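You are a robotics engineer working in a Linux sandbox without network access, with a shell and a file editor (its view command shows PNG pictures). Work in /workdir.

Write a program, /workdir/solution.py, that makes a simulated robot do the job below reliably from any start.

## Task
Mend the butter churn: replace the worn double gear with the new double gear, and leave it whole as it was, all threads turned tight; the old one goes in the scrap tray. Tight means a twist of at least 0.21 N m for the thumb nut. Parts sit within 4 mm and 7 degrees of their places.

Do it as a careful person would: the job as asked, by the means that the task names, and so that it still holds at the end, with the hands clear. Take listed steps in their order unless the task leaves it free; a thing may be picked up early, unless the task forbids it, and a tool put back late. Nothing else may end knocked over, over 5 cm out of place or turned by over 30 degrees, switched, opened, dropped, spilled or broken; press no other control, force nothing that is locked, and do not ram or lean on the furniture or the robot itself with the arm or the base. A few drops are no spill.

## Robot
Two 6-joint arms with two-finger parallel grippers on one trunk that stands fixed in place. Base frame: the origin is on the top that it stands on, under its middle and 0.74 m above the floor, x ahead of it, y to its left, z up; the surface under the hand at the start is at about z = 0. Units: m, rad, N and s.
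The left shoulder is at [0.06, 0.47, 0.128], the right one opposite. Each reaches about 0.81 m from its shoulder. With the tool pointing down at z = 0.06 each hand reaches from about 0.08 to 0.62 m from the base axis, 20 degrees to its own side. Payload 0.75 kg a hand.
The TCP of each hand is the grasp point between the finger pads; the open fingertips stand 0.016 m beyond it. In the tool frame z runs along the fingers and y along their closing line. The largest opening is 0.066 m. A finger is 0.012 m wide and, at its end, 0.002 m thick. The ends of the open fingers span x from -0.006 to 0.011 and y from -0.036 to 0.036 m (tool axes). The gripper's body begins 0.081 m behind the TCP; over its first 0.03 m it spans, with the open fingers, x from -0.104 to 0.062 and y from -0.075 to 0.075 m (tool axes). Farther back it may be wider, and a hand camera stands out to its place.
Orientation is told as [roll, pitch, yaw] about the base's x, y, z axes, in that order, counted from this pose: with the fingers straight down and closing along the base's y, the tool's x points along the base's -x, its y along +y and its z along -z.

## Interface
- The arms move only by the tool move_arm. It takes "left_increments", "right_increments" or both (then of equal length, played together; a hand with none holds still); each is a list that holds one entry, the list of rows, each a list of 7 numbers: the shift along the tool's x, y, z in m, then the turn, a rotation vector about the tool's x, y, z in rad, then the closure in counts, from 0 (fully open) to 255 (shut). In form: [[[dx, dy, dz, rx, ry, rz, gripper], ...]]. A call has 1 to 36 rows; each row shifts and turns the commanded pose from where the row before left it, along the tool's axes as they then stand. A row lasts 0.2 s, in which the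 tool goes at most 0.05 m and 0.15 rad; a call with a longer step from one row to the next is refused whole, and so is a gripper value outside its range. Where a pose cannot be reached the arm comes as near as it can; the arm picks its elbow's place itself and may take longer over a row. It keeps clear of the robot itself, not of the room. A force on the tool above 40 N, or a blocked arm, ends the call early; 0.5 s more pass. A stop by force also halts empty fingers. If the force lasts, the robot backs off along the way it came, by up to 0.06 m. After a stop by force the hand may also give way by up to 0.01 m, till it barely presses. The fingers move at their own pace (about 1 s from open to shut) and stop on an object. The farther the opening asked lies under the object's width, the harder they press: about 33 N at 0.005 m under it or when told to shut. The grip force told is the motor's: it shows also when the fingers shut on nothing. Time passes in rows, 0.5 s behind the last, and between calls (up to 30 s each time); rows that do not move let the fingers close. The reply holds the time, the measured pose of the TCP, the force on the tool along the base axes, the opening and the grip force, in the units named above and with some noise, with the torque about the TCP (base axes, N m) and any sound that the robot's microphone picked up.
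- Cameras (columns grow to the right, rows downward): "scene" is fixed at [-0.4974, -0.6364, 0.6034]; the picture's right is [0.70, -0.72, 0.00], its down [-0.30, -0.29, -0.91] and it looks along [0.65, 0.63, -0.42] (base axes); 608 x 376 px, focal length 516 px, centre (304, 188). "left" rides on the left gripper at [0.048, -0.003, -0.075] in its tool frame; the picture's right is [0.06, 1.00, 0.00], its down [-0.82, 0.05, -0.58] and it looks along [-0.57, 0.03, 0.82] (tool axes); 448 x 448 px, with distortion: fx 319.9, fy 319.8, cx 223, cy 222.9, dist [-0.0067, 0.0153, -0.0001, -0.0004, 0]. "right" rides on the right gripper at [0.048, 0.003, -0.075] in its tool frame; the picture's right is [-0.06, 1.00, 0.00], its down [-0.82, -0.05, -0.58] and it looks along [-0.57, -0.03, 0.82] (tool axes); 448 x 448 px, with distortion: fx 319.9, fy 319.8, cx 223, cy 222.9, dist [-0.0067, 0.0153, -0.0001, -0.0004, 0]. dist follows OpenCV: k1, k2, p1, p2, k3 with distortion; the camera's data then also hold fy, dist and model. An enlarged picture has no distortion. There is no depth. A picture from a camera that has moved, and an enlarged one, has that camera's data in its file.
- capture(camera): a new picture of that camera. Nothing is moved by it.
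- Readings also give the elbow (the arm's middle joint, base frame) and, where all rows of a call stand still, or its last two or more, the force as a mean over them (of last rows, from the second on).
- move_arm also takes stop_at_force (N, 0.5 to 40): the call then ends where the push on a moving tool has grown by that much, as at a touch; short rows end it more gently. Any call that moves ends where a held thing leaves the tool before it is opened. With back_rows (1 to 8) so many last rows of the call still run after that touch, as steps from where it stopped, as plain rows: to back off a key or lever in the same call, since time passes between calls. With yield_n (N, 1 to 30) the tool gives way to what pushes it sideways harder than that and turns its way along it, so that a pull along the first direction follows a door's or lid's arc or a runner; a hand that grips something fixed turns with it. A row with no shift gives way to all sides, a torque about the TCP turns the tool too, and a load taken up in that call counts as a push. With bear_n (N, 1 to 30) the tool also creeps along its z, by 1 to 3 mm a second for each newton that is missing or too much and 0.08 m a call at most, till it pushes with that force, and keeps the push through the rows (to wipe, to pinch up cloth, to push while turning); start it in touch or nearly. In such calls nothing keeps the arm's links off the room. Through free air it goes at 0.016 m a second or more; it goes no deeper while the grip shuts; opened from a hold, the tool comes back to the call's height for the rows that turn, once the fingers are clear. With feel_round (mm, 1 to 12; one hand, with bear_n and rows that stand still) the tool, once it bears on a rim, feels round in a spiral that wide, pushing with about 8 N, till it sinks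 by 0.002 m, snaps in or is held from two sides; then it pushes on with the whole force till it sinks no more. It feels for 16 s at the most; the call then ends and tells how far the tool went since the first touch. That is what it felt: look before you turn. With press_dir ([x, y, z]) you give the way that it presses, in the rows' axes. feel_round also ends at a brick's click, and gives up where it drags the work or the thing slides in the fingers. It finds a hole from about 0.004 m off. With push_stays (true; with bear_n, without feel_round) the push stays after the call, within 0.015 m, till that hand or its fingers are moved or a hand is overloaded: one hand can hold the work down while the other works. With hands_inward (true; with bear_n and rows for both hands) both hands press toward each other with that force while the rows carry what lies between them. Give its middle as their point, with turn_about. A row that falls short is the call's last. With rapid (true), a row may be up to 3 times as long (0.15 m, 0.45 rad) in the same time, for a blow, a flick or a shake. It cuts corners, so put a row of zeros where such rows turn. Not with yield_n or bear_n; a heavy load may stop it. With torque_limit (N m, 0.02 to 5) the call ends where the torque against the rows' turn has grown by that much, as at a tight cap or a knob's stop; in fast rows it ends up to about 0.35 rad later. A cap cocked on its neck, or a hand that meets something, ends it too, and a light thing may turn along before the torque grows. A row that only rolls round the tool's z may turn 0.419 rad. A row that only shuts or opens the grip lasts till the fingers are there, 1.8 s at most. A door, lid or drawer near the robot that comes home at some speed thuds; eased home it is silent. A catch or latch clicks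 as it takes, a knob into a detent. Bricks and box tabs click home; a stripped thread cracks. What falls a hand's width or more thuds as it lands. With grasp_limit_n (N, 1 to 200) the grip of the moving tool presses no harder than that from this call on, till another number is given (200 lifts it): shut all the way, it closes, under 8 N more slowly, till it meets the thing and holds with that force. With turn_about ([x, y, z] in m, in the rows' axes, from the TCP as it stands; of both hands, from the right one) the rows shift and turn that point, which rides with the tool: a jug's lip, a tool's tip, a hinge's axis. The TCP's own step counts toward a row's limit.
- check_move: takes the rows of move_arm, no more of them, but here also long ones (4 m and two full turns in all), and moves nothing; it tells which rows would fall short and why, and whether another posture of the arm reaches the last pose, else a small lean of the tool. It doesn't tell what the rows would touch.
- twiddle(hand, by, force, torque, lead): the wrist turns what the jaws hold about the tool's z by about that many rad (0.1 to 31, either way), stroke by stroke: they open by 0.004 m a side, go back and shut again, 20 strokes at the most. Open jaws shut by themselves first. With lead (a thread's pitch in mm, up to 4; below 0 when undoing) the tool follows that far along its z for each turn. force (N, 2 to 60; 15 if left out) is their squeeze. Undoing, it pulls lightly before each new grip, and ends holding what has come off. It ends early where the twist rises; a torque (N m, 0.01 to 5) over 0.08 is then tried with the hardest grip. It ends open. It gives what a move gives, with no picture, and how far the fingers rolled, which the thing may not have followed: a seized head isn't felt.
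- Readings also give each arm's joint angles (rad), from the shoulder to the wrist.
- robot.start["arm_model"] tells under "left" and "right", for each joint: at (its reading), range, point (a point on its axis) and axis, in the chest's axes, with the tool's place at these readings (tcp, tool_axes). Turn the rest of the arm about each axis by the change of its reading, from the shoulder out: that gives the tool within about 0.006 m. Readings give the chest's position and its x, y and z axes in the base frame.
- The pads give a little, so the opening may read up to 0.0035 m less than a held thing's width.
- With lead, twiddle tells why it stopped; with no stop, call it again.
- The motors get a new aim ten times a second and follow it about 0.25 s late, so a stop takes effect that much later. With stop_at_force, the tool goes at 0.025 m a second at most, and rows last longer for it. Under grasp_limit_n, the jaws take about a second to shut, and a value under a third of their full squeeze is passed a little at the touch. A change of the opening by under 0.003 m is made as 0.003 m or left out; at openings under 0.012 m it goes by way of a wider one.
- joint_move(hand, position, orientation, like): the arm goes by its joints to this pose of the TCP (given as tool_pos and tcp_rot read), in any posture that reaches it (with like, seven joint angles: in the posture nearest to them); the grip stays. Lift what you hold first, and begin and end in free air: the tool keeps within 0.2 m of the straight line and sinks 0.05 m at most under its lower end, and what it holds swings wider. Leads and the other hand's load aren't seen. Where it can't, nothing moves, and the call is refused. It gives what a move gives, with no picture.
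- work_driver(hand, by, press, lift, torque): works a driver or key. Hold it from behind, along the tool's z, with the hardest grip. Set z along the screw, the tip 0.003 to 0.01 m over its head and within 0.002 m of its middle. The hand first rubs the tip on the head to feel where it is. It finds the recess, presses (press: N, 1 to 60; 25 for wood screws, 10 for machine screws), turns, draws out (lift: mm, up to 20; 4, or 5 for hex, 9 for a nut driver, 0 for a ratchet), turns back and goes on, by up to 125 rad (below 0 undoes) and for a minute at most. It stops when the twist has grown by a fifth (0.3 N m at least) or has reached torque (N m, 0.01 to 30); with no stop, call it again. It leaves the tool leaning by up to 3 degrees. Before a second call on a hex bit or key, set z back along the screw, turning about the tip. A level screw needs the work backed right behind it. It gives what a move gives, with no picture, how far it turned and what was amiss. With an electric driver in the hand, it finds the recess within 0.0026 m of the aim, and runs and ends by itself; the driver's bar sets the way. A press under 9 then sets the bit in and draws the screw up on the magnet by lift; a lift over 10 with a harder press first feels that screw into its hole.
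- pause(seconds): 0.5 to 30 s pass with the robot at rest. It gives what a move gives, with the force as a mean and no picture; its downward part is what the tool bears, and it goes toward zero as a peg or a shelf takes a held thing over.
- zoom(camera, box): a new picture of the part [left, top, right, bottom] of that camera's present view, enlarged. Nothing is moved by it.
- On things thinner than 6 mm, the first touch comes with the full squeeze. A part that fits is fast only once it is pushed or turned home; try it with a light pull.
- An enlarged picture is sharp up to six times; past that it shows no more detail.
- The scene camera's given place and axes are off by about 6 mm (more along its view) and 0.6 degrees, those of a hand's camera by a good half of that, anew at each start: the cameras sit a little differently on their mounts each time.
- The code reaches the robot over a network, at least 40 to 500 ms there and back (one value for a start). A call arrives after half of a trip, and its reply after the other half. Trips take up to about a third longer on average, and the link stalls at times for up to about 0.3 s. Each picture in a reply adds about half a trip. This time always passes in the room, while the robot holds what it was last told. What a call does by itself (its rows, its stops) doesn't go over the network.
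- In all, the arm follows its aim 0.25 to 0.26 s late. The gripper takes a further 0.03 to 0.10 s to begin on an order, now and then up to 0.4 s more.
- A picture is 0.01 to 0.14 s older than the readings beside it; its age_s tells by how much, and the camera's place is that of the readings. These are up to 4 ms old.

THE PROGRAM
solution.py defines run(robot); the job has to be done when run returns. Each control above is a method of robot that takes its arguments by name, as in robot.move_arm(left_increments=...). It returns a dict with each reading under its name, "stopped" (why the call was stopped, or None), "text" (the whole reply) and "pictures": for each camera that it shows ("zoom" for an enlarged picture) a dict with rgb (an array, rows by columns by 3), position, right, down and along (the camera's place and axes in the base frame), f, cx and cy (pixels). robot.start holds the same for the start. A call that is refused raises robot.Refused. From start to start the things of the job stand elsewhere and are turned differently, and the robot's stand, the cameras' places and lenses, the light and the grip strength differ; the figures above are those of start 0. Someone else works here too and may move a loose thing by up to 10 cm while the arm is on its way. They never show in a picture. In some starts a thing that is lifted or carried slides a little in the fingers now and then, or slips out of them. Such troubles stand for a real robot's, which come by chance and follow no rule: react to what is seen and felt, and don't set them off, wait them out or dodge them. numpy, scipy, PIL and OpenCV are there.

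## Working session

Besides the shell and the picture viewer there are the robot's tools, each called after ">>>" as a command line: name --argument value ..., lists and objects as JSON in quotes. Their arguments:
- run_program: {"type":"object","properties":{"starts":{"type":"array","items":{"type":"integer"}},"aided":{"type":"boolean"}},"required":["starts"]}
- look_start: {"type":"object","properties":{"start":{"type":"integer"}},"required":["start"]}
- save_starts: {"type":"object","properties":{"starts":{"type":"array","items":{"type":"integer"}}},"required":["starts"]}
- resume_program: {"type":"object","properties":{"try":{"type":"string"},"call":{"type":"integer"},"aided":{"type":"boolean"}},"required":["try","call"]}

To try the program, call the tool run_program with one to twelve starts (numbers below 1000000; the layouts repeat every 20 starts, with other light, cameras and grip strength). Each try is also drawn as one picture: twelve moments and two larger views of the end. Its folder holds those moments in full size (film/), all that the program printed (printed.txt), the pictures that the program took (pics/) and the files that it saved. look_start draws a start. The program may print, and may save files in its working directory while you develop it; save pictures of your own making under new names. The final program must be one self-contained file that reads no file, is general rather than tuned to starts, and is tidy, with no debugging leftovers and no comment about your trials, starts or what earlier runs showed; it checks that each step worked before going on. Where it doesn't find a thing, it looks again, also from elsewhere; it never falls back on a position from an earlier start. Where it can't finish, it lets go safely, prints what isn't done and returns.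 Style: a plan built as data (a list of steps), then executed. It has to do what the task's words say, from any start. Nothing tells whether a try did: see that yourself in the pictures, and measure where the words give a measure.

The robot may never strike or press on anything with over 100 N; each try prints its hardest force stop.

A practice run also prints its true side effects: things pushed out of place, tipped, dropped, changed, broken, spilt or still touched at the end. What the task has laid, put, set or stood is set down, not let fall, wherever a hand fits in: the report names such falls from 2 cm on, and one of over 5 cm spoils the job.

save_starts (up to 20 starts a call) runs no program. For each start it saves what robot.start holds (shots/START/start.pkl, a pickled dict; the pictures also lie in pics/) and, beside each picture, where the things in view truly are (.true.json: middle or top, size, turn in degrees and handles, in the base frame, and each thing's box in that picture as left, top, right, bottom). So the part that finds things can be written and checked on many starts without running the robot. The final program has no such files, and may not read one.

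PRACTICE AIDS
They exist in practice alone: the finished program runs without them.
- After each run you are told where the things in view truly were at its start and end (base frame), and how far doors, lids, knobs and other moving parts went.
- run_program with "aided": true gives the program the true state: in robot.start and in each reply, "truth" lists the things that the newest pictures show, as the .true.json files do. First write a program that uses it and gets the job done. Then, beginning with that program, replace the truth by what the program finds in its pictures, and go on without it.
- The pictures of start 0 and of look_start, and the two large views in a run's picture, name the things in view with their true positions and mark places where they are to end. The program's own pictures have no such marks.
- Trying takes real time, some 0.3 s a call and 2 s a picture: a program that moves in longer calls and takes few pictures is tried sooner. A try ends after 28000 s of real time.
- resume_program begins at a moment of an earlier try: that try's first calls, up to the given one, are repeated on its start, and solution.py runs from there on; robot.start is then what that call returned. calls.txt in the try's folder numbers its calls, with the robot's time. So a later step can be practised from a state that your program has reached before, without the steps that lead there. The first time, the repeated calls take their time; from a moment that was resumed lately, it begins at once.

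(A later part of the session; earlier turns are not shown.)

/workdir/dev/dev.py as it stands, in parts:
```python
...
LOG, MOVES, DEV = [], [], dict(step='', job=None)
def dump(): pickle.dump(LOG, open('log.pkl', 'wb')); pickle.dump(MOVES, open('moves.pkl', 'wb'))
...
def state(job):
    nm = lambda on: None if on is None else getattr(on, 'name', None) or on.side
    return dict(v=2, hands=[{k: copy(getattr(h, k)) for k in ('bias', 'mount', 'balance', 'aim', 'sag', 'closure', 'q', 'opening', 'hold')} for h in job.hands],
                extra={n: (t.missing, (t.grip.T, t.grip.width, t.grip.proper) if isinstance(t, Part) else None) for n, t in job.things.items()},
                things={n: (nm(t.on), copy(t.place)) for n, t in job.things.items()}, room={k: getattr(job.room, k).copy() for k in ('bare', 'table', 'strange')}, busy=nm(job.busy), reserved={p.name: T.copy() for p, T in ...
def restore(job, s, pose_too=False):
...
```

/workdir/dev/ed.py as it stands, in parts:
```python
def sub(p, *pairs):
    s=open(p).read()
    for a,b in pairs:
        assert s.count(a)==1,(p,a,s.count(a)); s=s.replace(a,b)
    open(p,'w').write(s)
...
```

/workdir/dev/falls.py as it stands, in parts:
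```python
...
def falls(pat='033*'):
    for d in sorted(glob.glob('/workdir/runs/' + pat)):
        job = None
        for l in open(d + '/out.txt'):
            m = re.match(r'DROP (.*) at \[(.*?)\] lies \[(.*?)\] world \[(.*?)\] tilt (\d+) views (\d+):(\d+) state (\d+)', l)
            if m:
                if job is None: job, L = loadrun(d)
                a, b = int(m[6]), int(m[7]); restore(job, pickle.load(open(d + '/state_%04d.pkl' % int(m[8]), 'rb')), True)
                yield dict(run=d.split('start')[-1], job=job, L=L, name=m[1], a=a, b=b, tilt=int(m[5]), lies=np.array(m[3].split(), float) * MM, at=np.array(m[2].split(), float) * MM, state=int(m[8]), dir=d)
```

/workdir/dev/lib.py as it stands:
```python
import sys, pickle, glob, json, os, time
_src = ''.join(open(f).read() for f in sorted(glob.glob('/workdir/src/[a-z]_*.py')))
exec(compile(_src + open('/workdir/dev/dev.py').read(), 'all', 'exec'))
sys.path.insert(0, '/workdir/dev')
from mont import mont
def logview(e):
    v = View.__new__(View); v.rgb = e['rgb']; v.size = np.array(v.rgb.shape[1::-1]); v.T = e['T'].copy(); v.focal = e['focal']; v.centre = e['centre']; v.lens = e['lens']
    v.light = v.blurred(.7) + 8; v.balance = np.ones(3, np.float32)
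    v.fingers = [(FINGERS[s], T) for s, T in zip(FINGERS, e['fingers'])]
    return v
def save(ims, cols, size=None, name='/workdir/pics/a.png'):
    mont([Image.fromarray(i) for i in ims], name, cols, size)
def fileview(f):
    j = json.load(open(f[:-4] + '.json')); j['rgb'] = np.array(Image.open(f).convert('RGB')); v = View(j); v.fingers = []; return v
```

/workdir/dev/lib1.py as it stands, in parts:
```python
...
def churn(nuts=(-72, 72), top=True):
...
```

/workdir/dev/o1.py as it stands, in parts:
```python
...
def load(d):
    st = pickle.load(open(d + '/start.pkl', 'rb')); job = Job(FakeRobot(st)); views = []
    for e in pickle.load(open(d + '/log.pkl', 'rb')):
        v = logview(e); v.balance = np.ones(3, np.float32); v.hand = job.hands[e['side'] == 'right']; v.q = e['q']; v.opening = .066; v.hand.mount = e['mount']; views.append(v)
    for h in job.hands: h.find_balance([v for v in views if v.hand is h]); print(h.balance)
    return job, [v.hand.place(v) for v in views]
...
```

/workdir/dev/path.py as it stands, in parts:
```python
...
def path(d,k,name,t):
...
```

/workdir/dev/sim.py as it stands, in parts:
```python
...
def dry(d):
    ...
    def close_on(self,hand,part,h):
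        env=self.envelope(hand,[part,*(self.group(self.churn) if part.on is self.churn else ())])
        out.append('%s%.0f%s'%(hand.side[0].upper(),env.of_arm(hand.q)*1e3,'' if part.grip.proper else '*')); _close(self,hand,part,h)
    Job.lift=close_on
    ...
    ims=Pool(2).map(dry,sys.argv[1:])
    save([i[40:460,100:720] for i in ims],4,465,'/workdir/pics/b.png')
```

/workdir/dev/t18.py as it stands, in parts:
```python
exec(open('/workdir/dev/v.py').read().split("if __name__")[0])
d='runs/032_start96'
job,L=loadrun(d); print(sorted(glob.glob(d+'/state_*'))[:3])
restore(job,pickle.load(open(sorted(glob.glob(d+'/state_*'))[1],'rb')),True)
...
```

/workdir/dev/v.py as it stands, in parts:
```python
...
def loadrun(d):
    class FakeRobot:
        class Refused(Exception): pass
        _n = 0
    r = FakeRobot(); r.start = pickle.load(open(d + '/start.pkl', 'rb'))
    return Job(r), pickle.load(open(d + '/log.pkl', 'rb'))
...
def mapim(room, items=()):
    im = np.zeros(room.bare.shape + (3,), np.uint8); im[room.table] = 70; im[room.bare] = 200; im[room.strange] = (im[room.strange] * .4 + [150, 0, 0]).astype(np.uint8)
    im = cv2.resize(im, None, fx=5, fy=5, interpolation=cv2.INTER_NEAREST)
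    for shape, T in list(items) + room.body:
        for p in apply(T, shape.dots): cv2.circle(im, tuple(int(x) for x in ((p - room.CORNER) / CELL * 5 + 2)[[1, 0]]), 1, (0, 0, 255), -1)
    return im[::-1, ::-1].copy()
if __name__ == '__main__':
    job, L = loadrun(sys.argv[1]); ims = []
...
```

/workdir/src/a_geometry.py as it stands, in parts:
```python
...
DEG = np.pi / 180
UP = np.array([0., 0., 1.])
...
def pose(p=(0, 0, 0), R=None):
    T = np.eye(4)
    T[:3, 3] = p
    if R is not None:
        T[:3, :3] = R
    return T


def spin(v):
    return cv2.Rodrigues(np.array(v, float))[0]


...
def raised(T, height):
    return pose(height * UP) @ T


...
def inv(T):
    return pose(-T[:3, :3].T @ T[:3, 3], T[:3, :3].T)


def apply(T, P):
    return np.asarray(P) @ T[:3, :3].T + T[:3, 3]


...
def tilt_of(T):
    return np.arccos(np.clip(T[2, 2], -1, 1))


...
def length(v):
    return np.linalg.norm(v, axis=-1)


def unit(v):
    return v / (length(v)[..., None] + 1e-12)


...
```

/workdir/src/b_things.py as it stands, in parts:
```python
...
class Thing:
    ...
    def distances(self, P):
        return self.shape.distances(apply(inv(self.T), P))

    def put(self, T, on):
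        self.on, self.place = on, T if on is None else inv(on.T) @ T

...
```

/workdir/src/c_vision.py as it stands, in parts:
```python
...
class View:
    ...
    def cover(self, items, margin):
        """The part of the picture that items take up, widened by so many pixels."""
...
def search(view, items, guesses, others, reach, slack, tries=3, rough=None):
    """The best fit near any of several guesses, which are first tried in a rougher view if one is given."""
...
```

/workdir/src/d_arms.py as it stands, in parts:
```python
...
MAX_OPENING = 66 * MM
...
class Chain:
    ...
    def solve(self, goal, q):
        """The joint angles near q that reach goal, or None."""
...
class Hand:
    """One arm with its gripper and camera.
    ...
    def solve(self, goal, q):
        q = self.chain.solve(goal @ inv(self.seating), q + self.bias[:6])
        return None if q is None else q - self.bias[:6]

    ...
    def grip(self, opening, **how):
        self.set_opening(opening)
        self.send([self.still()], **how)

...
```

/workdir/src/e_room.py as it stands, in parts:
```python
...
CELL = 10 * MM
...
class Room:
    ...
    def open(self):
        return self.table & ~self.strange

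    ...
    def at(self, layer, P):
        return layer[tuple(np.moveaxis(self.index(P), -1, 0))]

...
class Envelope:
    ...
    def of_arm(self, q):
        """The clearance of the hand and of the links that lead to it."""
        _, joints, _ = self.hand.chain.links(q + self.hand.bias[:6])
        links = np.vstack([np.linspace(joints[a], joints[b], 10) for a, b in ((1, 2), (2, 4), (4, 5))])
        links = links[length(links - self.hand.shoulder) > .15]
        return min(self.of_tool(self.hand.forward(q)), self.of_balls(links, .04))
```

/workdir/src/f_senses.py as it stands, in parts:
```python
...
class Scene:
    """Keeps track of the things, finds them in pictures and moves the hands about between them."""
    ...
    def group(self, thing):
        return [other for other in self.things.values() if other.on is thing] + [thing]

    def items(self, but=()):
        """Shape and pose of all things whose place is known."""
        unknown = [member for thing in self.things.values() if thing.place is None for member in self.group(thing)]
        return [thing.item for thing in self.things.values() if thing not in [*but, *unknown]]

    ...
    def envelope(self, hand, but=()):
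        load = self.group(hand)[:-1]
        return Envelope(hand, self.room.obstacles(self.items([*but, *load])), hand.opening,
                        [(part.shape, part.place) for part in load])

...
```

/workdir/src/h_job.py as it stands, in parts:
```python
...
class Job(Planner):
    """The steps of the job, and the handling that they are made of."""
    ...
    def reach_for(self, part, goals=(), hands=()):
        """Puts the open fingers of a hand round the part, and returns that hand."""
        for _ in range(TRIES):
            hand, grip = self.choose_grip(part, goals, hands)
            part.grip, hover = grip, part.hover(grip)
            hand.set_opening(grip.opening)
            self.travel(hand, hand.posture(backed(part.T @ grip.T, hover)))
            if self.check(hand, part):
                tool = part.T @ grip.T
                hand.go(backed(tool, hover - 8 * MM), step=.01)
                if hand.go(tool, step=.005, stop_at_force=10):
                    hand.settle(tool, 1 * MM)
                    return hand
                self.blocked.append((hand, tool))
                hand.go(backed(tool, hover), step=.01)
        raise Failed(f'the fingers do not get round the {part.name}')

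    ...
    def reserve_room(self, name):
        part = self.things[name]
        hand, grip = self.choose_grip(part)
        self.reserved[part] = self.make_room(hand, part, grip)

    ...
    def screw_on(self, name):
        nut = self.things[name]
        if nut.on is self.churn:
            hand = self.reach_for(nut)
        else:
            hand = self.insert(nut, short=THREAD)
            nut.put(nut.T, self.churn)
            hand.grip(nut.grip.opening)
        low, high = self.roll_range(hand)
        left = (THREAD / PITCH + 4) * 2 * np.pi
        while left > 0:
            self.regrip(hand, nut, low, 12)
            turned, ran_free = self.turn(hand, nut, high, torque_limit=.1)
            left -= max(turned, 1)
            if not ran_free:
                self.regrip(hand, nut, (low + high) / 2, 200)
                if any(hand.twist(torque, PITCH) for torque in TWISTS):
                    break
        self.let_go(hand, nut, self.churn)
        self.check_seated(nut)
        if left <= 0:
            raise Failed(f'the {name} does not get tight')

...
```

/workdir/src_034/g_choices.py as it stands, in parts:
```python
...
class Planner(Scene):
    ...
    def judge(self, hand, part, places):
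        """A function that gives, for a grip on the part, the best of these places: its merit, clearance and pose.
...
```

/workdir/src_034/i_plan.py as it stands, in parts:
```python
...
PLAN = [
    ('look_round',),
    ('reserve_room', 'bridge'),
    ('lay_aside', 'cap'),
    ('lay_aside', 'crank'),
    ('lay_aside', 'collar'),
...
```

View /workdir/pics/a.png

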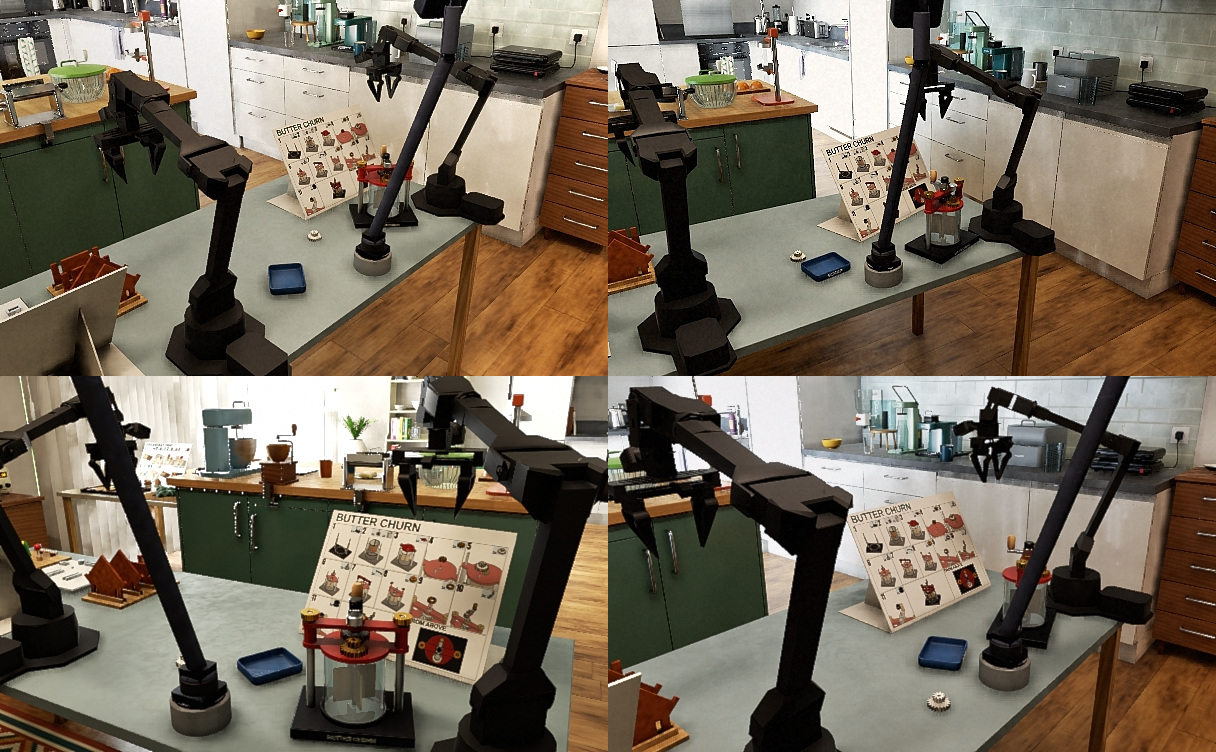

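```bash
cd /workdir && grep -n "LEAN_BACK" -r src_024 src_025 src_026 src_034 | head; tail -30 runs/020_start50/out.txt | cut -c1-220; ls runs/020_start50
```

```text
src_024/d_arms.py:6:LEAN_BACK = -.62   # the shoulder's limit, which keeps the elbow out of the unseen space behind it
src_024/d_arms.py:145:        return q if q[1] > LEAN_BACK and np.all((q > chain.low + margin) & (q < chain.high - margin)) else None
src_025/d_arms.py:6:LEAN_BACK = -.62   # the shoulder's limit, which keeps the elbow out of the unseen space behind it
src_025/d_arms.py:147:        return q if q[1] > LEAN_BACK and np.all((q > chain.low + margin) & (q < chain.high - margin)) else None
src_026/d_arms.py:6:LEAN_BACK = -.62   # the shoulder's limit, which keeps the elbow out of the unseen space behind it
src_026/d_arms.py:151:        return q if q[1] > LEAN_BACK and np.all((q > chain.low + margin) & (q < chain.high - margin)) else None
src_034/d_arms.py:6:LEAN_BACK = -.62   # the shoulder's limit, which keeps the elbow out of the unseen space behind it
src_034/d_arms.py:151:        return q if q[1] > LEAN_BACK and np.all((q > chain.low + margin) & (q < chain.high - margin)) else None
    r #105 t197 travel<survey<look_round p [ 269.14 -227.13  358.6 ] r0.01 miss [ 3.44 -2.15 -1.4  -0.09 -0.08 -0.05] F [-1.7 -1.9 -2.8] Mz -0.03 w66.1 hardest press of base, trunk or arm so far: 46 N
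    r #107 t199 travel<survey<look_round p [ 113.95 -152.19  359.61] r0.03 miss [-1.62  2.79 -0.39 -0.36 -0.08 -0.12] F [-0.5 -0.5  0. ] Mz 0.02 w66.1 hardest press of base, trunk or arm so far: 46 N
    r #109 t201 travel<survey<look_round p [  98.31 -318.08  359.31] r0.04 miss [-3.1  -2.52 -0.69  0.44 -0.29  0.15] F [-0.8  0.7  1.1] Mz -0.01 w66.1 hardest press of base, trunk or arm so far: 46 N
    r #111 t203 travel<survey<look_round p [ -16.14 -303.54  358.09] r0.02 miss [-0.07  3.44 -1.9  -0.81 -0.2  -0.05] F [ 0.3 -1.2 -1.9] Mz -0.01 w66.1 hardest press of base, trunk or arm so far: 46 N
  recognise[50] churn [ 136.03 -261.3     0.  ] 0.63/456 0.69/779 0.86/939 [ 144.42 -237.96   -0.14] yaw -132.6 tilt 0.3
    r #113 t209 travel<look_at<calibrate p [ 126.35 -284.96  332.34] r0.05 miss [ 1.51 -1.85  1.81  0.11 -0.59 -0.63] F [0.  0.5 1.5] Mz -0.03 w66.1 hardest press of base, trunk or arm so far: 46 N
  recognise[52] churn [ 144.42 -237.96    0.  ] 0.73/625 0.83/947 0.65/779 [ 144.17 -239.36   -0.03] yaw -132.7 tilt 0.1
    r #115 t214 travel<look_at<calibrate p [ 168.51 -266.18  312.74] r-1.40 miss [-1.03 -0.71  0.86  0.99  0.16  0.34] F [-0.1  0.2  1.6] Mz 0.00 w66.1 hardest press of base, trunk or arm so far: 46 N
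  recognise[53] churn [ 138.3  -237.42    0.  ] 0.74/697 0.90/1084 0.71/968 [ 136.1  -235.6     0.02] yaw -132.5 tilt 0.2
    r #117 t221 travel<look_at<calibrate p [  89.14 -252.01  313.34] r1.40 miss [-0.18 -0.62 -0.44 -0.47 -0.57  0.03] F [0.1 1.7 1.5] Mz -0.03 w66.1 hardest press of base, trunk or arm so far: 46 N
  recognise[54] churn [ 138.24 -233.8     0.  ] 0.78/702 0.84/1094 0.68/822 [ 136.94 -234.22    0.15] yaw -131.7 tilt 0.3
    r #119 t225 travel<look_at<calibrate p [  86.1  -368.5   334.83] r0.21 miss [-5.05 -2.3   1.53  0.27 -0.21  0.12] F [0.4 0.4 1.2] Mz 0.04 w66.1 hardest press of base, trunk or arm so far: 46 N
  recognise[55] churn [ 137.55 -235.58    0.  ] 0.79/579 0.87/913 0.69/755 [ 137.83 -236.54    0.78] yaw -131.1 tilt 0.1
    r #121 t230 travel<rest<travel p [ 263.07 -493.61  360.44] r-0.13 miss [  3.06 -23.5    0.44   4.53  -1.56   0.04] F [-1.7  0.2 -2.2] Mz -0.04 w66.1 hardest press of base, trunk or arm so far: 46 N
    l #122 t236 travel<look_at<calibrate p [107.9 -45.2 355.6] r0.00 miss [-4.2  -2.46  1.34  0.29 -0.6   0.17] F [-0.5  3.6 -3.3] Mz 0.00 w66.1 hardest press of base, trunk or arm so far: 46 N
  recognise[56] churn [ 137.72 -237.33    0.  ] 0.88/509 0.88/931 0.80/714 [ 151.05 -235.28    2.01] yaw -129.6 tilt 1.0
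    l #124 t240 travel<look_at<calibrate p [  79.09 -102.12  327.76] r1.10 miss [ 1.22 -0.77  0.82 -0.28  0.18  0.34] F [-0.8  4.9 -2.7] Mz 0.03 w66.1 hardest press of base, trunk or arm so far: 46 N
  recognise[57] churn [ 139.91 -237.53    0.  ] 0.87/583 0.88/1079 0.83/834 [ 138.04 -235.28    0.07] yaw -131.9 tilt 0.4
    l #126 t246 travel<look_at<calibrate p [170.37 -84.29 319.76] r-1.06 miss [ 0.18 -0.81 -9.98  1.18  0.3   0.02] F [ 0.1 -6.   2.7] Mz 0.00 w66.1 hardest press of base, trunk or arm so far: 46 N
  recognise[58] churn [ 142.97 -238.48    0.  ] 0.85/553 0.88/970 0.75/764 [ 141.26 -240.12   -0.6 ] yaw -132.3 tilt 0.0
    l #128 t250 travel<look_at<calibrate p [118.6  -53.34 339.38] r0.04 miss [ 0.22  0.9   1.71 -0.28  0.01 -0.29] F [ 0.9 -4.5  1.8] Mz 0.04 w66.1 hardest press of base, trunk or arm so far: 46 N
  recognise[59] churn [ 144.17 -240.28    0.  ] 0.90/533 0.87/939 0.79/717 [ 143.7  -239.15   -0.57] yaw -132.8 tilt 0.2
    l #130 t258 travel<look_at<find p [ 81.06 340.96 259.41] r0.15 miss [  2.05 -20.45  95.69   2.53  -0.05  -0.15] F [-0.4 -2.7 -1.5] Mz 0.01 w66.1 the left upper arm leant on something, up to 45 N | hardest press of ba
look_round: the left hand was stopped on its way
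   done False real 295 cpu 38
bias
   [ 0.01  0.14  0.42  0.57 -0.78 -3.03  0.57  0.08  0.01  0.07  0.07  0.05]
   [-1.78  0.04 -0.17  2.15  1.2  -1.63  0.63 -0.14 -0.01 -0.12  0.09 -0.03]
   ('churn', array([ 144.14, -239.73,    0.  ]), -133)
Not done: look_round
calls.txt
film
film.png
log.pkl
moves.pkl
out.txt
pics
printed.txt
solution.py
start.pkl
state_0001.pkl
state_0130.pkl
```

```bash
cd /workdir && python3 - <<'EOF'
import pickle, numpy as np
np.set_printoptions(precision=2,suppress=True)
M=pickle.load(open('runs/020_start50/moves.pkl','rb'))
for m in M:
    if m['side']=='left': print(m['who'][:30],m['q0'],m['q'],m['aim'],m['ok'])
EOF
grep -n "leant" runs/020_start50/out.txt | cut -c1-250; python3 -c "
import pickle; L=pickle.load(open('/workdir/dev/layouts.pkl','rb'))
for k in L: print(k,[(x['name'],x['centre'],x['size']) for x in L[k] if x['centre'][1]>.5 and x['size'][2]>.13 or x['centre'][1]<-.45])"
```

```text
travel<survey<look_round [ 0.   -0.33  1.55 -0.    1.92 -0.  ] [ 0.18 -0.54  1.61  0.    2.07  0.  ] [ 0.18 -0.55  1.62  0.    2.07  0.  ] True
travel<survey<look_round [ 0.18 -0.54  1.61  0.    2.07  0.  ] [ 0.79 -0.42  1.53 -0.    2.04 -0.  ] [ 0.78 -0.41  1.52  0.    2.03 -0.01] True
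travel<survey<look_round [ 0.79 -0.42  1.53 -0.    2.04 -0.  ] [ 0.87 -0.03  1.16 -0.    2.02  0.  ] [ 0.87 -0.03  1.15  0.01  2.02  0.  ] True
travel<survey<look_round [ 0.87 -0.03  1.16 -0.    2.02  0.  ] [ 1.4  -0.04  1.15 -0.    2.03 -0.01] [ 1.39 -0.05  1.14  0.01  2.03 -0.01] True
travel<survey<look_round [ 1.4  -0.04  1.15 -0.    2.03 -0.01] [ 1.32 -0.54  1.61  0.    2.07  0.01] [ 1.3  -0.55  1.62  0.02  2.07  0.  ] True
travel<survey<look_round [ 1.32 -0.54  1.61  0.    2.07  0.01] [ 2.   -0.48  1.58 -0.    2.05 -0.  ] [ 1.99 -0.48  1.56  0.01  2.05 -0.01] True
travel<rest<travel [ 2.   -0.48  1.58 -0.    2.05 -0.  ] [-0.01 -0.43  1.52  0.01  2.03 -0.  ] [-0.01 -0.42  1.51  0.02  2.03 -0.01] True
travel<look_at<calibrate [-0.01 -0.43  1.52  0.01  2.03 -0.  ] [ 1.47  0.36  0.73 -0.02  1.59 -0.01] [ 1.47  0.36  0.71 -0.    1.59 -0.01] True
travel<look_at<calibrate [ 1.47  0.36  0.73 -0.02  1.59 -0.01] [1.5  0.5  0.62 0.04 1.46 1.1 ] [1.5  0.49 0.6  0.05 1.46 1.11] True
travel<look_at<calibrate [1.5  0.5  0.62 0.04 1.46 1.1 ] [ 1.37  0.48  0.64 -0.03  1.49 -1.06] [ 1.37  0.45  0.64 -0.01  1.48 -1.06] True
travel<look_at<calibrate [ 1.37  0.48  0.64 -0.03  1.49 -1.06] [1.46 0.34 0.8  0.   1.49 0.04] [1.45 0.31 0.8  0.01 1.49 0.05] True
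travel<look_at<find [1.46 0.34 0.8  0.   1.49 0.04] [ 1.61 -1.06  2.2  -0.16  1.58  0.31] [ 1.5  -1.33  2.6  -0.06  1.36  0.18] False
travel<survey<look_round [ 1.61 -1.06  2.2  -0.16  1.58  0.31] [ 0.17 -0.53  1.6   0.    2.09  0.05] [ 0.17 -0.53  1.59 -0.01  2.09  0.05] True
travel<survey<look_round [ 0.17 -0.53  1.6   0.    2.09  0.05] [ 0.79 -0.42  1.51 -0.02  2.04  0.06] [ 0.79 -0.42  1.51 -0.02  2.04  0.06] True
travel<survey<look_round [ 0.79 -0.42  1.51 -0.02  2.04  0.06] [ 0.87 -0.03  1.14 -0.01  2.03  0.04] [ 0.88 -0.03  1.14 -0.01  2.03  0.04] True
travel<survey<look_round [ 0.87 -0.03  1.14 -0.01  2.03  0.04] [ 1.4  -0.03  1.14 -0.02  2.03  0.06] [ 1.41 -0.05  1.15 -0.02  2.02  0.06] True
travel<survey<look_round [ 1.4  -0.03  1.14 -0.02  2.03  0.06] [ 1.31 -0.54  1.6  -0.01  2.08  0.05] [ 1.31 -0.55  1.61 -0.    2.08  0.05] True
travel<survey<look_round [ 1.31 -0.54  1.6  -0.01  2.08  0.05] [ 2.   -0.48  1.57 -0.01  2.06  0.06] [ 2.01 -0.48  1.56 -0.01  2.06  0.06] True
travel<rest<travel [ 2.   -0.48  1.57 -0.01  2.06  0.06] [-0.   -0.42  1.52  0.    2.05  0.05] [ 0.   -0.42  1.51 -0.    2.04  0.05] True
travel<look_at<calibrate [-0.   -0.42  1.52  0.    2.05  0.05] [ 1.48  0.38  0.68 -0.01  1.62 -0.01] [ 1.48  0.35  0.71 -0.01  1.59 -0.01] True
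travel<look_at<calibrate [ 1.48  0.38  0.68 -0.01  1.62 -0.01] [1.51 0.49 0.61 0.03 1.46 1.11] [1.51 0.47 0.64 0.03 1.44 1.11] True
travel<look_at<calibrate [1.51 0.49 0.61 0.03 1.46 1.11] [ 1.37  0.48  0.65 -0.02  1.49 -1.06] [ 1.37  0.44  0.68 -0.02  1.47 -1.07] True
travel<look_at<calibrate [ 1.37  0.48  0.65 -0.02  1.49 -1.06] [ 1.45  0.34  0.79 -0.    1.5   0.04] [1.46 0.3  0.83 0.   1.48 0.04] True
travel<look_at<find [ 1.45  0.34  0.79 -0.    1.5   0.04] [ 1.48 -1.05  2.22 -0.06  1.55  0.13] [ 1.51 -1.34  2.63 -0.07  1.34  0.17] False
travel<survey<look_round [ 1.48 -1.05  2.22 -0.06  1.55  0.13] [ 0.16 -0.53  1.6   0.    2.09  0.04] [ 0.17 -0.53  1.59 -0.01  2.09  0.05] True
travel<survey<look_round [ 0.16 -0.53  1.6   0.    2.09  0.04] [ 0.78 -0.41  1.51 -0.01  2.06  0.06] [ 0.8  -0.42  1.5  -0.02  2.05  0.06] True
travel<survey<look_round [ 0.78 -0.41  1.51 -0.01  2.06  0.06] [ 0.88 -0.03  1.14 -0.01  2.03  0.05] [ 0.88 -0.03  1.14 -0.01  2.02  0.05] True
travel<survey<look_round [ 0.88 -0.03  1.14 -0.01  2.03  0.05] [ 1.39 -0.03  1.13 -0.01  2.04  0.05] [ 1.4  -0.03  1.13 -0.01  2.03  0.05] True
travel<survey<look_round [ 1.39 -0.03  1.13 -0.01  2.04  0.05] [ 1.31 -0.55  1.6  -0.01  2.08  0.05] [ 1.31 -0.55  1.61 -0.01  2.08  0.05] True
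travel<survey<look_round [ 1.31 -0.55  1.6  -0.01  2.08  0.05] [ 2.   -0.47  1.55 -0.01  2.07  0.06] [ 2.01 -0.47  1.55 -0.01  2.07  0.06] True
travel<rest<travel [ 2.   -0.47  1.55 -0.01  2.07  0.06] [-0.02 -0.41  1.51  0.01  2.05  0.03] [-0.   -0.42  1.51 -0.    2.04  0.04] True
travel<look_at<calibrate [-0.02 -0.41  1.51  0.01  2.05  0.03] [ 1.49  0.38  0.68 -0.02  1.61  0.  ] [ 1.49  0.35  0.72 -0.02  1.58  0.  ] True
travel<look_at<calibrate [ 1.49  0.38  0.68 -0.02  1.61  0.  ] [1.51 0.5  0.61 0.03 1.46 1.1 ] [1.51 0.47 0.65 0.04 1.43 1.1 ] True
travel<look_at<calibrate [1.51 0.5  0.61 0.03 1.46 1.1 ] [ 1.37  0.48  0.65 -0.02  1.48 -1.06] [ 1.37  0.43  0.69 -0.02  1.46 -1.06] True
travel<look_at<calibrate [ 1.37  0.48  0.65 -0.02  1.48 -1.06] [ 1.46  0.34  0.8  -0.01  1.5   0.04] [ 1.46  0.3   0.83 -0.01  1.48  0.04] True
travel<look_at<find [ 1.46  0.34  0.8  -0.01  1.5   0.04] [ 1.5  -1.06  2.23 -0.07  1.54  0.15] [ 1.52 -1.34  2.64 -0.08  1.33  0.19] False
33:    l #44 t86 travel<look_at<find p [ 85.06 347.69 267.21] r0.31 miss [  5.95 -15.4  103.51   2.33  -0.88   3.92] F [ 1.2 -3.9  1. ] Mz 0.00 w66.1 the left upper arm leant on something, up to 46 N | hardest press of base, trunk or arm so far: 46 N
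35:    l #45 t89 travel<survey<look_round p [218.   441.29 358.96] r0.05 miss [ 0.24 -0.81 -1.04 -0.36  0.9  -0.18] F [-1.8  0.1 -2.9] Mz 0.02 w66.1 the left upper arm leant on something, up to 38 N | hardest press of base, trunk or arm so far: 46 N
66:    l #87 t172 travel<look_at<find p [ 80.09 343.03 261.3 ] r0.13 miss [  1.08 -19.6   97.59   2.77   0.24  -0.59] F [-0.3 -3.1 -0.2] Mz 0.01 w66.1 the left upper arm leant on something, up to 44 N | hardest press of base, trunk or arm so far: 46 
68:    l #88 t175 travel<survey<look_round p [218.38 442.09 358.52] r0.04 miss [ 0.61 -0.01 -1.48 -0.39  0.59 -0.04] F [-1.1 -0.3 -2.6] Mz 0.00 w66.1 the left upper arm leant on something, up to 23 N | hardest press of base, trunk or arm so far: 46 N
99:    l #130 t258 travel<look_at<find p [ 81.06 340.96 259.41] r0.15 miss [  2.05 -20.45  95.69   2.53  -0.05  -0.15] F [-0.4 -2.7 -1.5] Mz 0.01 w66.1 the left upper arm leant on something, up to 45 N | hardest press of base, trunk or arm so far: 46
0 []
1 []
2 []
3 []
4 []
5 []
6 []
7 []
8 []
9 []
10 []
11 []
12 []
13 []
14 []
15 []
16 []
17 []
18 []
19 []
```

```bash
cd /workdir && cat dev/ed.py && grep -h DROP runs/033*/out.txt | cut -c1-150 && python3 - <<'EOF'
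exec(open('dev/ed.py').read())
sub('src/d_arms.py',("LEAN_BACK = -.62   #","LEAN_BACK = -.78   #"))
EOF
```

```text
def sub(p, *pairs):
    s=open(p).read()
    for a,b in pairs:
        assert s.count(a)==1,(p,a,s.count(a)); s=s.replace(a,b)
    open(p,'w').write(s)
def cut(p, start, end, new):
    s=open(p).read(); a=s.index(start); b=s.index(end,a) if end else len(s)
    open(p,'w').write(s[:a]+new+s[b:])
DROP cap at [ 60.  28. 260.] lies [281. -11.   8.] world [ 0.14 -0.37  0.01] tilt 180 views 23:30 state 58
DROP crank at [ 24. -29. 268.] lies [ 198. -159.   13.] world [ 0.01 -0.26  0.01] tilt 90 views 31:38 state 88
DROP collar at [  0.  -2. 220.] lies [  5.   2. 183.] world [ 0.2  -0.1   0.18] tilt 0 views 39:43 state 115
DROP cap at [  0.   0. 250.] lies [ -2.   2. 211.] world [ 0.13 -0.23  0.21] tilt 0 views 23:30 state 58
DROP crank at [-20.  -9. 262.] lies [-44.  -6. 173.] world [ 0.09 -0.22  0.17] tilt 180 views 34:38 state 100
DROP collar at [  0.  50. 255.] lies [ -3.  51. 147.] world [ 0.15 -0.19  0.15] tilt 0 views 39:46 state 121
DROP first nut at [-71.   2. 234.] lies [-74.   2. 192.] world [ 0.06 -0.2   0.19] tilt 0 views 76:83 state 346
DROP second nut at [ 37.  69. 248.] lies [ 46. 190.   7.] world [ 0.27 -0.17  0.01] tilt 180 views 104:108 state 485
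DROP bridge at [ 30.  22. 243.] lies [139. 147.  15.] world [ 0.28 -0.27  0.01] tilt 75 views 109:116 state 507
DROP crank gear at [ -8.   6. 254.] lies [-195.  149.   27.] world [0.1  0.01 0.03] tilt 0 views 117:124 state 536
DROP worn gear at [ -1. -32. 194.] lies [ -3. -32. 153.] world [ 0.06 -0.25  0.15] tilt 0 views 125:129 state 567
DROP cap at [ 44.  11. 255.] lies [ 44.   6. 186.] world [ 0.22 -0.19  0.19] tilt 0 views 23:30 state 62
DROP crank at [  0.   5. 257.] lies [  0.   0. 208.] world [ 0.2  -0.15  0.21] tilt 0 views 31:35 state 90
DROP collar at [ -1.  -1. 223.] lies [  1.  -4. 183.] world [ 0.2  -0.15  0.18] tilt 0 views 39:43 state 127
DROP first nut at [ -8.  26. 242.] lies [-26.  96.   8.] world [ 0.29 -0.1   0.01] tilt 180 views 55:62 state 225
DROP second nut at [ -3. -56. 232.] lies [ -94. -135.    7.] world [ 0.05 -0.09  0.01] tilt 0 views 110:117 state 555
DROP bridge at [ 19. -25. 249.] lies [ 115. -142.   26.] world [ 0.09 -0.29  0.03] tilt 174 views 118:125 state 582
DROP crank gear at [-18. -54. 247.] GONE {'name': 'crank gear', 'centre': [0.046, -0.095, -0.711], 'size': [0.047, 0.047, 0.057], 'yaw': 35.0, 'tilt':
DROP cap at [ -6.   5. 279.] lies [ -7. 137.  11.] world [ 0.24 -0.18  0.01] tilt 86 views 23:30 state 60
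DROP crank at [ -1.   3. 261.] lies [ -5.   1. 208.] world [ 0.12 -0.23  0.21] tilt 0 views 31:38 state 88
DROP cap at [ -9.   7. 277.] lies [-247.   61.    8.] world [0.06 0.03 0.01] tilt 0 views 23:30 state 63
DROP crank at [ -3.   3. 248.] lies [ -3.  16. 219.] world [ 0.1  -0.22  0.22] tilt 28 views 31:38 state 93
DROP collar at [  0.  -3. 252.] lies [  0.   0. 183.] world [ 0.08 -0.23  0.18] tilt 0 views 39:43 state 120
DROP first nut at [-98.  50. 238.] lies [-180.   18.    7.] world [ 0.04 -0.05  0.01] tilt 180 views 67:74 state 296
DROP second nut at [ 39.  26. 277.] lies [33. 86.  8.] world [ 0.17 -0.23  0.01] tilt 180 views 83:90 state 381
DROP bridge at [ -1.  -0. 221.] lies [  1.  -0. 160.] world [ 0.08 -0.23  0.16] tilt 0 views 91:95 state 411
DROP crank gear at [  1.   4. 263.] lies [-12.  95.  14.] world [ 0.17 -0.18  0.01] tilt 114 views 99:106 state 448
DROP worn gear at [ -0. -33. 194.] lies [  0. -33. 153.] world [ 0.05 -0.24  0.15] tilt 0 views 107:111 state 477
DROP cap at [-58.  23. 260.] lies [138. 256.  11.] world [ 0.27 -0.43  0.01] tilt 86 views 23:30 state 59
DROP crank at [ 35. -29. 266.] lies [ -31. -126.   12.] world [-0.01 -0.12  0.01] tilt 90 views 31:38 state 87
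DROP collar at [-31.  -0. 254.] lies [-35.  -0. 183.] world [ 0.1  -0.17  0.18] tilt 0 views 39:46 state 116
DROP first nut at [-128.  -21.  235.] lies [-115.  -11.   14.] world [ 0.13 -0.09  0.01] tilt 90 views 88:95 state 427
DROP second nut at [ 29.  -2. 244.] lies [ 27.   8. 186.] world [ 0.09 -0.23  0.19] tilt 0 views 104:111 state 506
DROP bridge at [ -2.  -1. 217.] lies [ -5.  -1. 160.] world [ 0.09 -0.19  0.16] tilt 0 views 112:116 state 535
DROP crank gear at [  1.  -0. 251.] lies [ -5.   1. 183.] world [ 0.09 -0.19  0.18] tilt 0 views 120:127 state 572
DROP worn gear at [ -0. -36. 206.] lies [  4. -84.  16.] world [ 0.01 -0.17  0.02] tilt 130 views 131:138 state 614
```

```bash
cd /workdir && cat > dev/cover.py <<'EOF'
"""offline: can fallen parts be made handy again?  cover.py N [regex]"""
exec(open('/workdir/dev/v.py').read().split("if __name__")[0])
import re
RUNS = dict(enumerate('024_start60 020_start41 033_start102 033_start103 020_start44 025_start85 033_start106 034_start107 034_start108 020_start49 029_start90 025_start71 025_start72 032_start93 026_start94 - 032_start96 033_start97 033_start98 033_start99'.split()))
del RUNS[15], RUNS[14]
COM = {}
def com(shape):
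    if id(shape) not in COM:
        lo, hi = shape.corners.min(0), shape.corners.max(0); P = np.random.default_rng(0).uniform(lo, hi, (20000, 3))
        COM[id(shape)] = P[shape.distances(P) < 0].mean(0)
    return COM[id(shape)]
def settle(shape, T, floor=0.):
    C = shape.corners[ConvexHull(shape.corners).vertices] - com(shape); u = T[2, :3].copy()
    h = lambda U: (-(C @ np.atleast_2d(U).T)).max(0)
    for r in (.06, .02, .005):
        for _ in range(200):
            a = unit(np.cross(u, [.3, .5, .8])); b = np.cross(u, a); t = np.arange(24) * np.pi / 12
            U = unit(u + r * (np.cos(t)[:, None] * a + np.sin(t)[:, None] * b)); k = h(U).argmin()
            if h(U)[k] > h(u)[0] - 1e-6 * r / .005: break
            u = U[k]
    w = T[:3, :3] @ u; ax = np.cross(w, UP); R = spin(unit(ax) * np.arctan2(length(ax), w[2])) @ T[:3, :3]
    c = apply(T, com(shape)); S = pose(c - R @ com(shape), R)
    return raised(S, floor - apply(S, shape.corners)[:, 2].min())
OUT = []
def ideal(job):
    def follow(self, path, step=.035, touching=False, **how):
        if not touching and 'stop_at_force' not in how and step > .02 and len(path) > 3:
            env = job.envelope(self); c = min(env.of_arm(q) for q in path[:-3]); c0 = min(env.of_arm(self.q), env.of_arm(path[-1]))
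            if c < min(c0 - .004, .004): OUT.append('[route %.0f<%.0f]' % (c * 1e3, c0 * 1e3))
        self.q = path[-1].copy()
        if touching: self.q = self.solve(raised(self.T, .012 if how['stop_at_force'] == 4 else .006), self.q)
        self.aim = self.q.copy(); return not touching
    def send(self, rows, **how):
        if any(r[5] for r in rows): self.q = self.aim.copy()
        self.opening = MAX_OPENING * (1 - self.closure / 255)
        if self.closure == 255: self.opening = min((p for p in job.things.values() if isinstance(p, Part)), key=lambda p: length((p.T @ p.grip.T)[:3, 3] - self.T[:3, 3])).grip.width
        return 'torque_limit' not in how
    Hand.follow, Hand.send, Hand.look = follow, send, lambda self: 1
    def see(self, view, thing):
        if thing.on is None and isinstance(thing, Part) and thing.T[2, 3] < .012 and thing.upright: thing.put(settle(thing.shape, thing.T), None)
        return True
    def find(self, thing, views=()):
        t = tilt_of(thing.T); thing.put(settle(thing.shape, thing.T), None); OUT.append('%.0f>%.0f' % (t / DEG, tilt_of(thing.T) / DEG))
    Scene.see, Scene.find = see, find
    def lift(self, hand, part, h):
        env = self.envelope(hand, [part, *(self.group(self.churn) if part.on is self.churn else ())])
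        OUT.append('%s%.0f%s' % (hand.side[0].upper(), env.of_arm(hand.q) * 1e3, '' if part.grip.proper else '*%.0f' % (180 - tilt_of(hand.T) / DEG))); _lift(self, hand, part, h)
    Job.lift = lift
_lift = Job.lift
def fallen(job, part, rng):
    known = job.items(but=[part]) + job.room.body
    while True:
        kind = rng.choice(['open', 'near', 'base', 'ledge'], p=[.45, .3, .1, .15])
        T = settle(part.shape, pose(R=Rotation.random(random_state=rng).as_matrix() if rng.random() < .75 else spin(rng.uniform(0, 7) * UP)))
        a = rng.uniform(0, 7); u = np.array([np.cos(a), np.sin(a), 0]); z = 0
        if kind == 'open': p = u * rng.uniform(.12, .3)
        elif kind == 'near': p = u * rng.uniform(.075, .14)
        elif kind == 'base': p = rng.uniform([-.092, -.063, 0], [.092, .063, 0]); z = .022
        else:
            ledge = job.things[rng.choice(['plate', 'bridge'])]
            if part.shape.radius > .03 or ledge is part or ledge.on is not job.churn: continue
            z = .142 if ledge.name == 'plate' else .178; p = rng.uniform([-.085, -.055, 0], [.085, .055, 0])
            if ledge.distances(apply(job.churn.T, p + (z - .001) * UP))[0] > -.003: continue
        p = apply(job.churn.T, p) * [1, 1, 0]; T = pose(p - apply(T, com(part.shape)) * [1, 1, 0] + (z + (z > 0) * job.churn.T[2, 3] + 3e-4) * UP) @ T
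        P = apply(T, part.shape.dots)
        if not job.room.at(job.room.open, P).all() or any(s.distances(apply(inv(S), P)).min() < 0 for s, S in known): continue
        if job.tray.distances(p + .01 * UP)[0] < 0: continue
        return kind, T
def cases(k):
    d = '/workdir/runs/' + RUNS[k]; job, L = loadrun(d); DEV['job'] = job; del L
    restore(job, pickle.load(open(sorted(glob.glob(d + '/state_*'))[1], 'rb')), True); ideal(job)
    job.reserve_room('bridge')
    for i, step in enumerate(PLAN[2:10]):
        before = state(job); part = job.things[step[1]]
        for n in range(int(sys.argv[1])):
            tag = '%d/%s/%d' % (k, part.name, n)
            if len(sys.argv) > 2 and not re.search(sys.argv[2], tag): continue
            restore(job, before, True); job.blocked = []; rng = np.random.default_rng([k, i, n]); kind, T = fallen(job, part, rng); part.put(T, None); OUT.clear(); t = time.time()
            head = '%s %s %s tilt %.0f' % (tag, kind, (part.middle * 1e3).round(), tilt_of(T) / DEG); start = state(job)
            try: (job.scrap if step[0] == 'scrap' else job.lay_aside)(part.name); res = 'ok'
            except Failed as e:
                res = 'FAIL ' + str(e); pickle.dump((d, start, state(job)), open('/workdir/pics/fail_%s.pkl' % tag.replace('/', '_').replace(' ', ''), 'wb'))
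            print(head, '|', *OUT, '|', res, '%.0fs' % (time.time() - t), flush=True)
        restore(job, before, True); getattr(job, step[0])(*step[1:])
if __name__ == '__main__':
    from multiprocessing import Pool
    ks = [k for k in RUNS if len(sys.argv) < 3 or any(re.search(sys.argv[2], '%d/%s/%d' % (k, s[1], n)) for s in PLAN[2:10] for n in range(9))]
    Pool(2, maxtasksperchild=1).map(cases, ks, 1)
EOF
rm -f pics/fail_*; time OMP_NUM_THREADS=1 timeout 570 python3 dev/cover.py 1 > pics/cover.txt 2>&1; grep -c ' ok' pics/cover.txt; grep -v ' ok' pics/cover.txt | cut -c1-170
```

```text
96
0/crank/0 open [ 55. -79.  12.] tilt 90 | | FAIL the crank is out of reach 0s
0/bridge/0 open [ 195. -233.   15.] tilt 75 | R15*0 35>75 R18*0 35>75 R18*0 35>75 R18*0 35>75 | FAIL the bridge does not stand free 5s
0/crank gear/0 open [  42. -323.   14.] tilt 114 | R1*28 95>114 R23*40 114>113 R22*40 113>113 R22*40 113>113 | FAIL the crank gear does not stand free 4s
2/collar/0 near [ 89. -40.  15.] tilt 90 | | FAIL the collar is out of reach 1s
2/bridge/0 open [ 114. -270.   18.] tilt 180 | R1*40 100>75 R25*0 35>75 R25*0 35>75 R25*0 35>75 | FAIL the bridge does not stand free 8s
4/cap/0 near [ 114. -212.   11.] tilt 90 | R2*20 70>90 R4*20 70>90 R4*20 70>90 R4*20 70>90 | FAIL the cap does not stand free 15s
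3/collar/0 open [ -31. -157.    5.] tilt 180 | R25*20 120>180 R25*20 120>180 R25*20 120>180 R25*20 120>180 | FAIL the collar does not stand free 13s
4/crank/0 open [ 181. -201.   12.] tilt 90 | | FAIL the crank is out of reach 0s
5/cap/0 base [ 34. -96.  30.] tilt 0 | | FAIL the cap is out of reach 2s
4/collar/0 near [ 137. -213.    5.] tilt 0 | R12*20 R18*20 R18*20 R18*20 | FAIL the collar does not stand free 20s
5/crank/0 open [ 171. -284.   12.] tilt 90 | L25 | FAIL there is no room on the table for the crank 31s
4/bridge/0 open [ 133. -297.   15.] tilt 75 | R10*0 35>75 R14*20 [route -27<25] 55>75 R25*0 35>75 R25*20 [route -38<25] 55>75 | FAIL the bridge does not stand free 13s
4/crank gear/0 base [  41. -105.   51.] tilt 0 | | FAIL the crank gear is out of reach 1s
5/first nut/0 near [  63. -311.   15.] tilt 90 | | FAIL the first nut is out of reach 1s
5/second nut/0 open [ 178. -410.    8.] tilt 180 | | FAIL the second nut is out of reach 1s
6/first nut/0 near [  65. -160.   15.] tilt 90 | R10*2 50>0 R25*20 R24*20 R24*20 | FAIL the first nut does not stand free 16s
5/bridge/0 near [ 147. -104.   15.] tilt 75 | L25 R18*0 35>35 L12*40 35>35 L25*40 35>35 L25*40 35>35 | FAIL the bridge does not stand free 23s
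7/cap/0 near [ 230. -216.    8.] tilt 0 | R3*40 R17*40 R17*40 R17*40 | FAIL the cap does not stand free 15s
7/crank/0 near [  52. -118.   12.] tilt 90 | R21*20 70>90 R10*2 50>90 [route 3<7] R6*40 R25*40 | FAIL the crank does not stand free 6s
7/collar/0 open [266. -88.  15.] tilt 90 | | FAIL the collar is out of reach 1s
7/bridge/0 near [ 182. -259.   18.] tilt 0 | | FAIL the bridge is out of reach 0s
7/crank gear/0 base [ 245. -122.   48.] tilt 0 | | FAIL the crank gear is out of reach 1s
9/collar/0 near [ 205. -315.    5.] tilt 180 | R25*20 120>180 R22*20 120>180 R22*20 120>180 R22*20 120>180 | FAIL the collar does not stand free 14s
8/bridge/0 open [251. 123.  15.] tilt 75 | L25*0 35>75 L25*0 35>75 L21*0 35>75 L25*0 35>75 | FAIL the bridge does not stand free 14s
9/bridge/0 near [ 222. -316.   18.] tilt 180 | R6*20 120>180 L25*40 100>75 L25*0 35>35 L21*40 35>35 | FAIL the bridge does not stand free 21s
8/worn gear/0 near [ 72. -18.  11.] tilt 0 | | FAIL the worn gear is out of reach 1s
11/collar/0 near [ 74. -20.  15.] tilt 90 | | FAIL the collar is out of reach 1s
10/cap/0 open [   2. -206.   11.] tilt 90 | R17*24 30>0 R16*40 R16*40 R16*40 | FAIL the cap does not stand free 17s
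10/first nut/0 base [ 219. -247.   30.] tilt 0 | | FAIL the first nut is out of reach 2s
10/second nut/0 open [ 260. -303.   15.] tilt 90 | | FAIL the second nut is out of reach 1s
10/bridge/0 base [ 234. -220.   37.] tilt 75 | | FAIL the bridge is out of reach 0s
10/worn gear/0 near [ 132. -369.   22.] tilt 90 | | FAIL the worn gear is out of reach 1s
12/first nut/0 near [  94. -318.    8.] tilt 0 | R8*40 R25*20 R25*20 R25*20 | FAIL the first nut does not stand free 22s
11/bridge/0 near [209. -99.  18.] tilt 0 | | FAIL the bridge is out of reach 0s
13/cap/0 open [-54. -86.   8.] tilt 180 | R25*40 100>90 R11*21 70>90 R15*21 70>90 R15*21 70>90 | FAIL the cap does not stand free 13s
13/bridge/0 open [ -44. -238.   15.] tilt 75 | R25*0 35>75 R25*0 35>75 R25*0 35>75 R25*0 35>75 | FAIL the bridge does not stand free 4s
13/worn gear/0 near [ 271. -183.   11.] tilt 0 | | FAIL the worn gear is out of reach 1s
17/cap/0 base [  81. -295.   34.] tilt 90 | | FAIL the cap is out of reach 0s
17/crank/0 near [  31. -310.   11.] tilt 151 | R4*43 76>90 R25*20 70>90 R25*20 70>90 R25*20 70>90 | FAIL the crank does not stand free 4s
16/second nut/0 near [ 158. -261.    8.] tilt 0 | R3*40 R18*40 R18*40 R18*40 | FAIL the second nut does not stand free 18s
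16/bridge/0 near [  98. -127.   20.] tilt 11 | | FAIL the bridge is out of reach 0s
16/crank gear/0 near [ 165. -203.   14.] tilt 114 | R12*22 94>113 R17*2 73>113 R5*20 93>113 R17*2 73>113 | FAIL the crank gear does not stand free 5s
17/first nut/0 near [  26. -297.    8.] tilt 180 | R4*40 100>90 R5*2 50>0 R20*40 R18*40 | FAIL the first nut does not stand free 14s
17/bridge/0 open [ 264. -335.   15.] tilt 75 | | FAIL the bridge is out of reach 0s
18/bridge/0 near [ 54. -96.  18.] tilt 0 | | FAIL the bridge is out of reach 0s
18/crank gear/0 near [ 160. -331.   14.] tilt 114 | | FAIL the crank gear is out of reach 0s
19/collar/0 open [  16. -346.    5.] tilt 180 | R1*20 120>180 R21*20 120>180 R21*20 120>180 R21*20 120>180 | FAIL the collar does not stand free 14s
19/bridge/0 near [  84. -339.   18.] tilt 180 | R15*0 140>180 L25*40 100>75 L25*0 35>75 L25*0 35>75 | FAIL the bridge does not stand free 15s
real	8m7.140s
user	15m6.333s
sys	0m1.952s
```

```bash
cd /workdir && cat > dev/t20.py <<'EOF'
"""maps of failed cover cases: start pose (red), end pose (green)"""
exec(open('/workdir/dev/v.py').read().split("if __name__")[0])
ims=[]
for tag in sys.argv[1:]:
    d,s0,s1=pickle.load(open('/workdir/pics/fail_%s.pkl'%tag,'rb'))
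    class R:
        class Refused(Exception): pass
        _n=0
    r=R(); r.start=pickle.load(open(d+'/start.pkl','rb')); job=Job(r)
    name=[n for n in job.things if n.replace(' ','')==tag.split('_')[1]][0]; part=job.things[name]
    restore(job,s0,True); T0=part.T.copy(); restore(job,s1,True)
    im=mapim(job.room,job.items(but=[part]))[::-1,::-1].copy()
    for T,c in ((T0,(255,0,0)),(part.T,(0,170,0))):
        for p in apply(T,part.shape.dots): cv2.circle(im,tuple(int(x) for x in ((p-job.room.CORNER)/CELL*5+2)[[1,0]]),1,c,-1)
    im=im[::-1,::-1][110:400,260:720].copy(); cv2.putText(im,tag,(4,16),0,.55,(255,255,0),2); ims.append(im)
    print(tag,(part.middle*1e3).round(),'tilt %.0f'%(tilt_of(part.T)/DEG),'z %.1f'%(part.T[2,3]*1e3),[max(job.judge(h,part,[part.T])(g)[1] for g in part.grips).round(3) if np.isfinite(max(job.judge(h,part,[part.T])(g)[1] for g in part.grips)) else None for h in job.hands])
save(ims,3,None,'/workdir/pics/b.png')
EOF
python3 dev/t20.py 4_cap_0 4_collar_0 7_cap_0 13_cap_0 17_crank_0 16_crankgear_0 0_crankgear_0 5_crank_0 12_firstnut_0 0_crank_0 2_collar_0 4_crank_0; grep -h "slipped" runs/0[2-3]*/out.txt | sort | uniq -c
```

```text
4_cap_0 [ 130. -180.   11.] tilt 90 z 10.9 [None, None]
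4_collar_0 [ 250. -350.    4.] tilt 0 z 0.0 [None, np.float64(-0.004)]
7_cap_0 [  90. -270.    8.] tilt 0 z 0.0 [None, np.float64(-0.008)]
13_cap_0 [ 110. -100.   11.] tilt 90 z 10.9 [None, np.float64(-0.066)]
17_crank_0 [  20. -270.   12.] tilt 90 z 11.8 [None, np.float64(-0.07)]
16_crankgear_0 [ 310. -471.   14.] tilt 113 z 25.3 [None, np.float64(-0.101)]
0_crankgear_0 [ 260. -480.   14.] tilt 113 z 25.2 [None, np.float64(-0.101)]
5_crank_0 [ 171. -284.   12.] tilt 90 z 12.0 [None, np.float64(-0.069)]
12_firstnut_0 [ 210. -120.    8.] tilt 0 z 0.0 [None, np.float64(-0.001)]
0_crank_0 [ 55. -79.  12.] tilt 90 z 12.0 [None, np.float64(-0.07)]
2_collar_0 [ 89. -40.  15.] tilt 90 z 15.2 [None, np.float64(-0.045)]
4_crank_0 [ 181. -201.   12.] tilt 90 z 12.0 [np.float64(-0.07), None]
      1 drop crank 70 4: the part slipped out of the right hand
      1 drop first nut 0 3 0.2: the part slipped out of the right hand
      1 drop first nut 75 1: the part slipped out of the right hand
      2 drop first nut 85 2: the part slipped out of the left hand
      1 lay_aside collar: the part slipped out of the right hand
      1 lay_aside crank: the part slipped out of the right hand
      2 unscrew: the first nut slipped out of the fingers
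```

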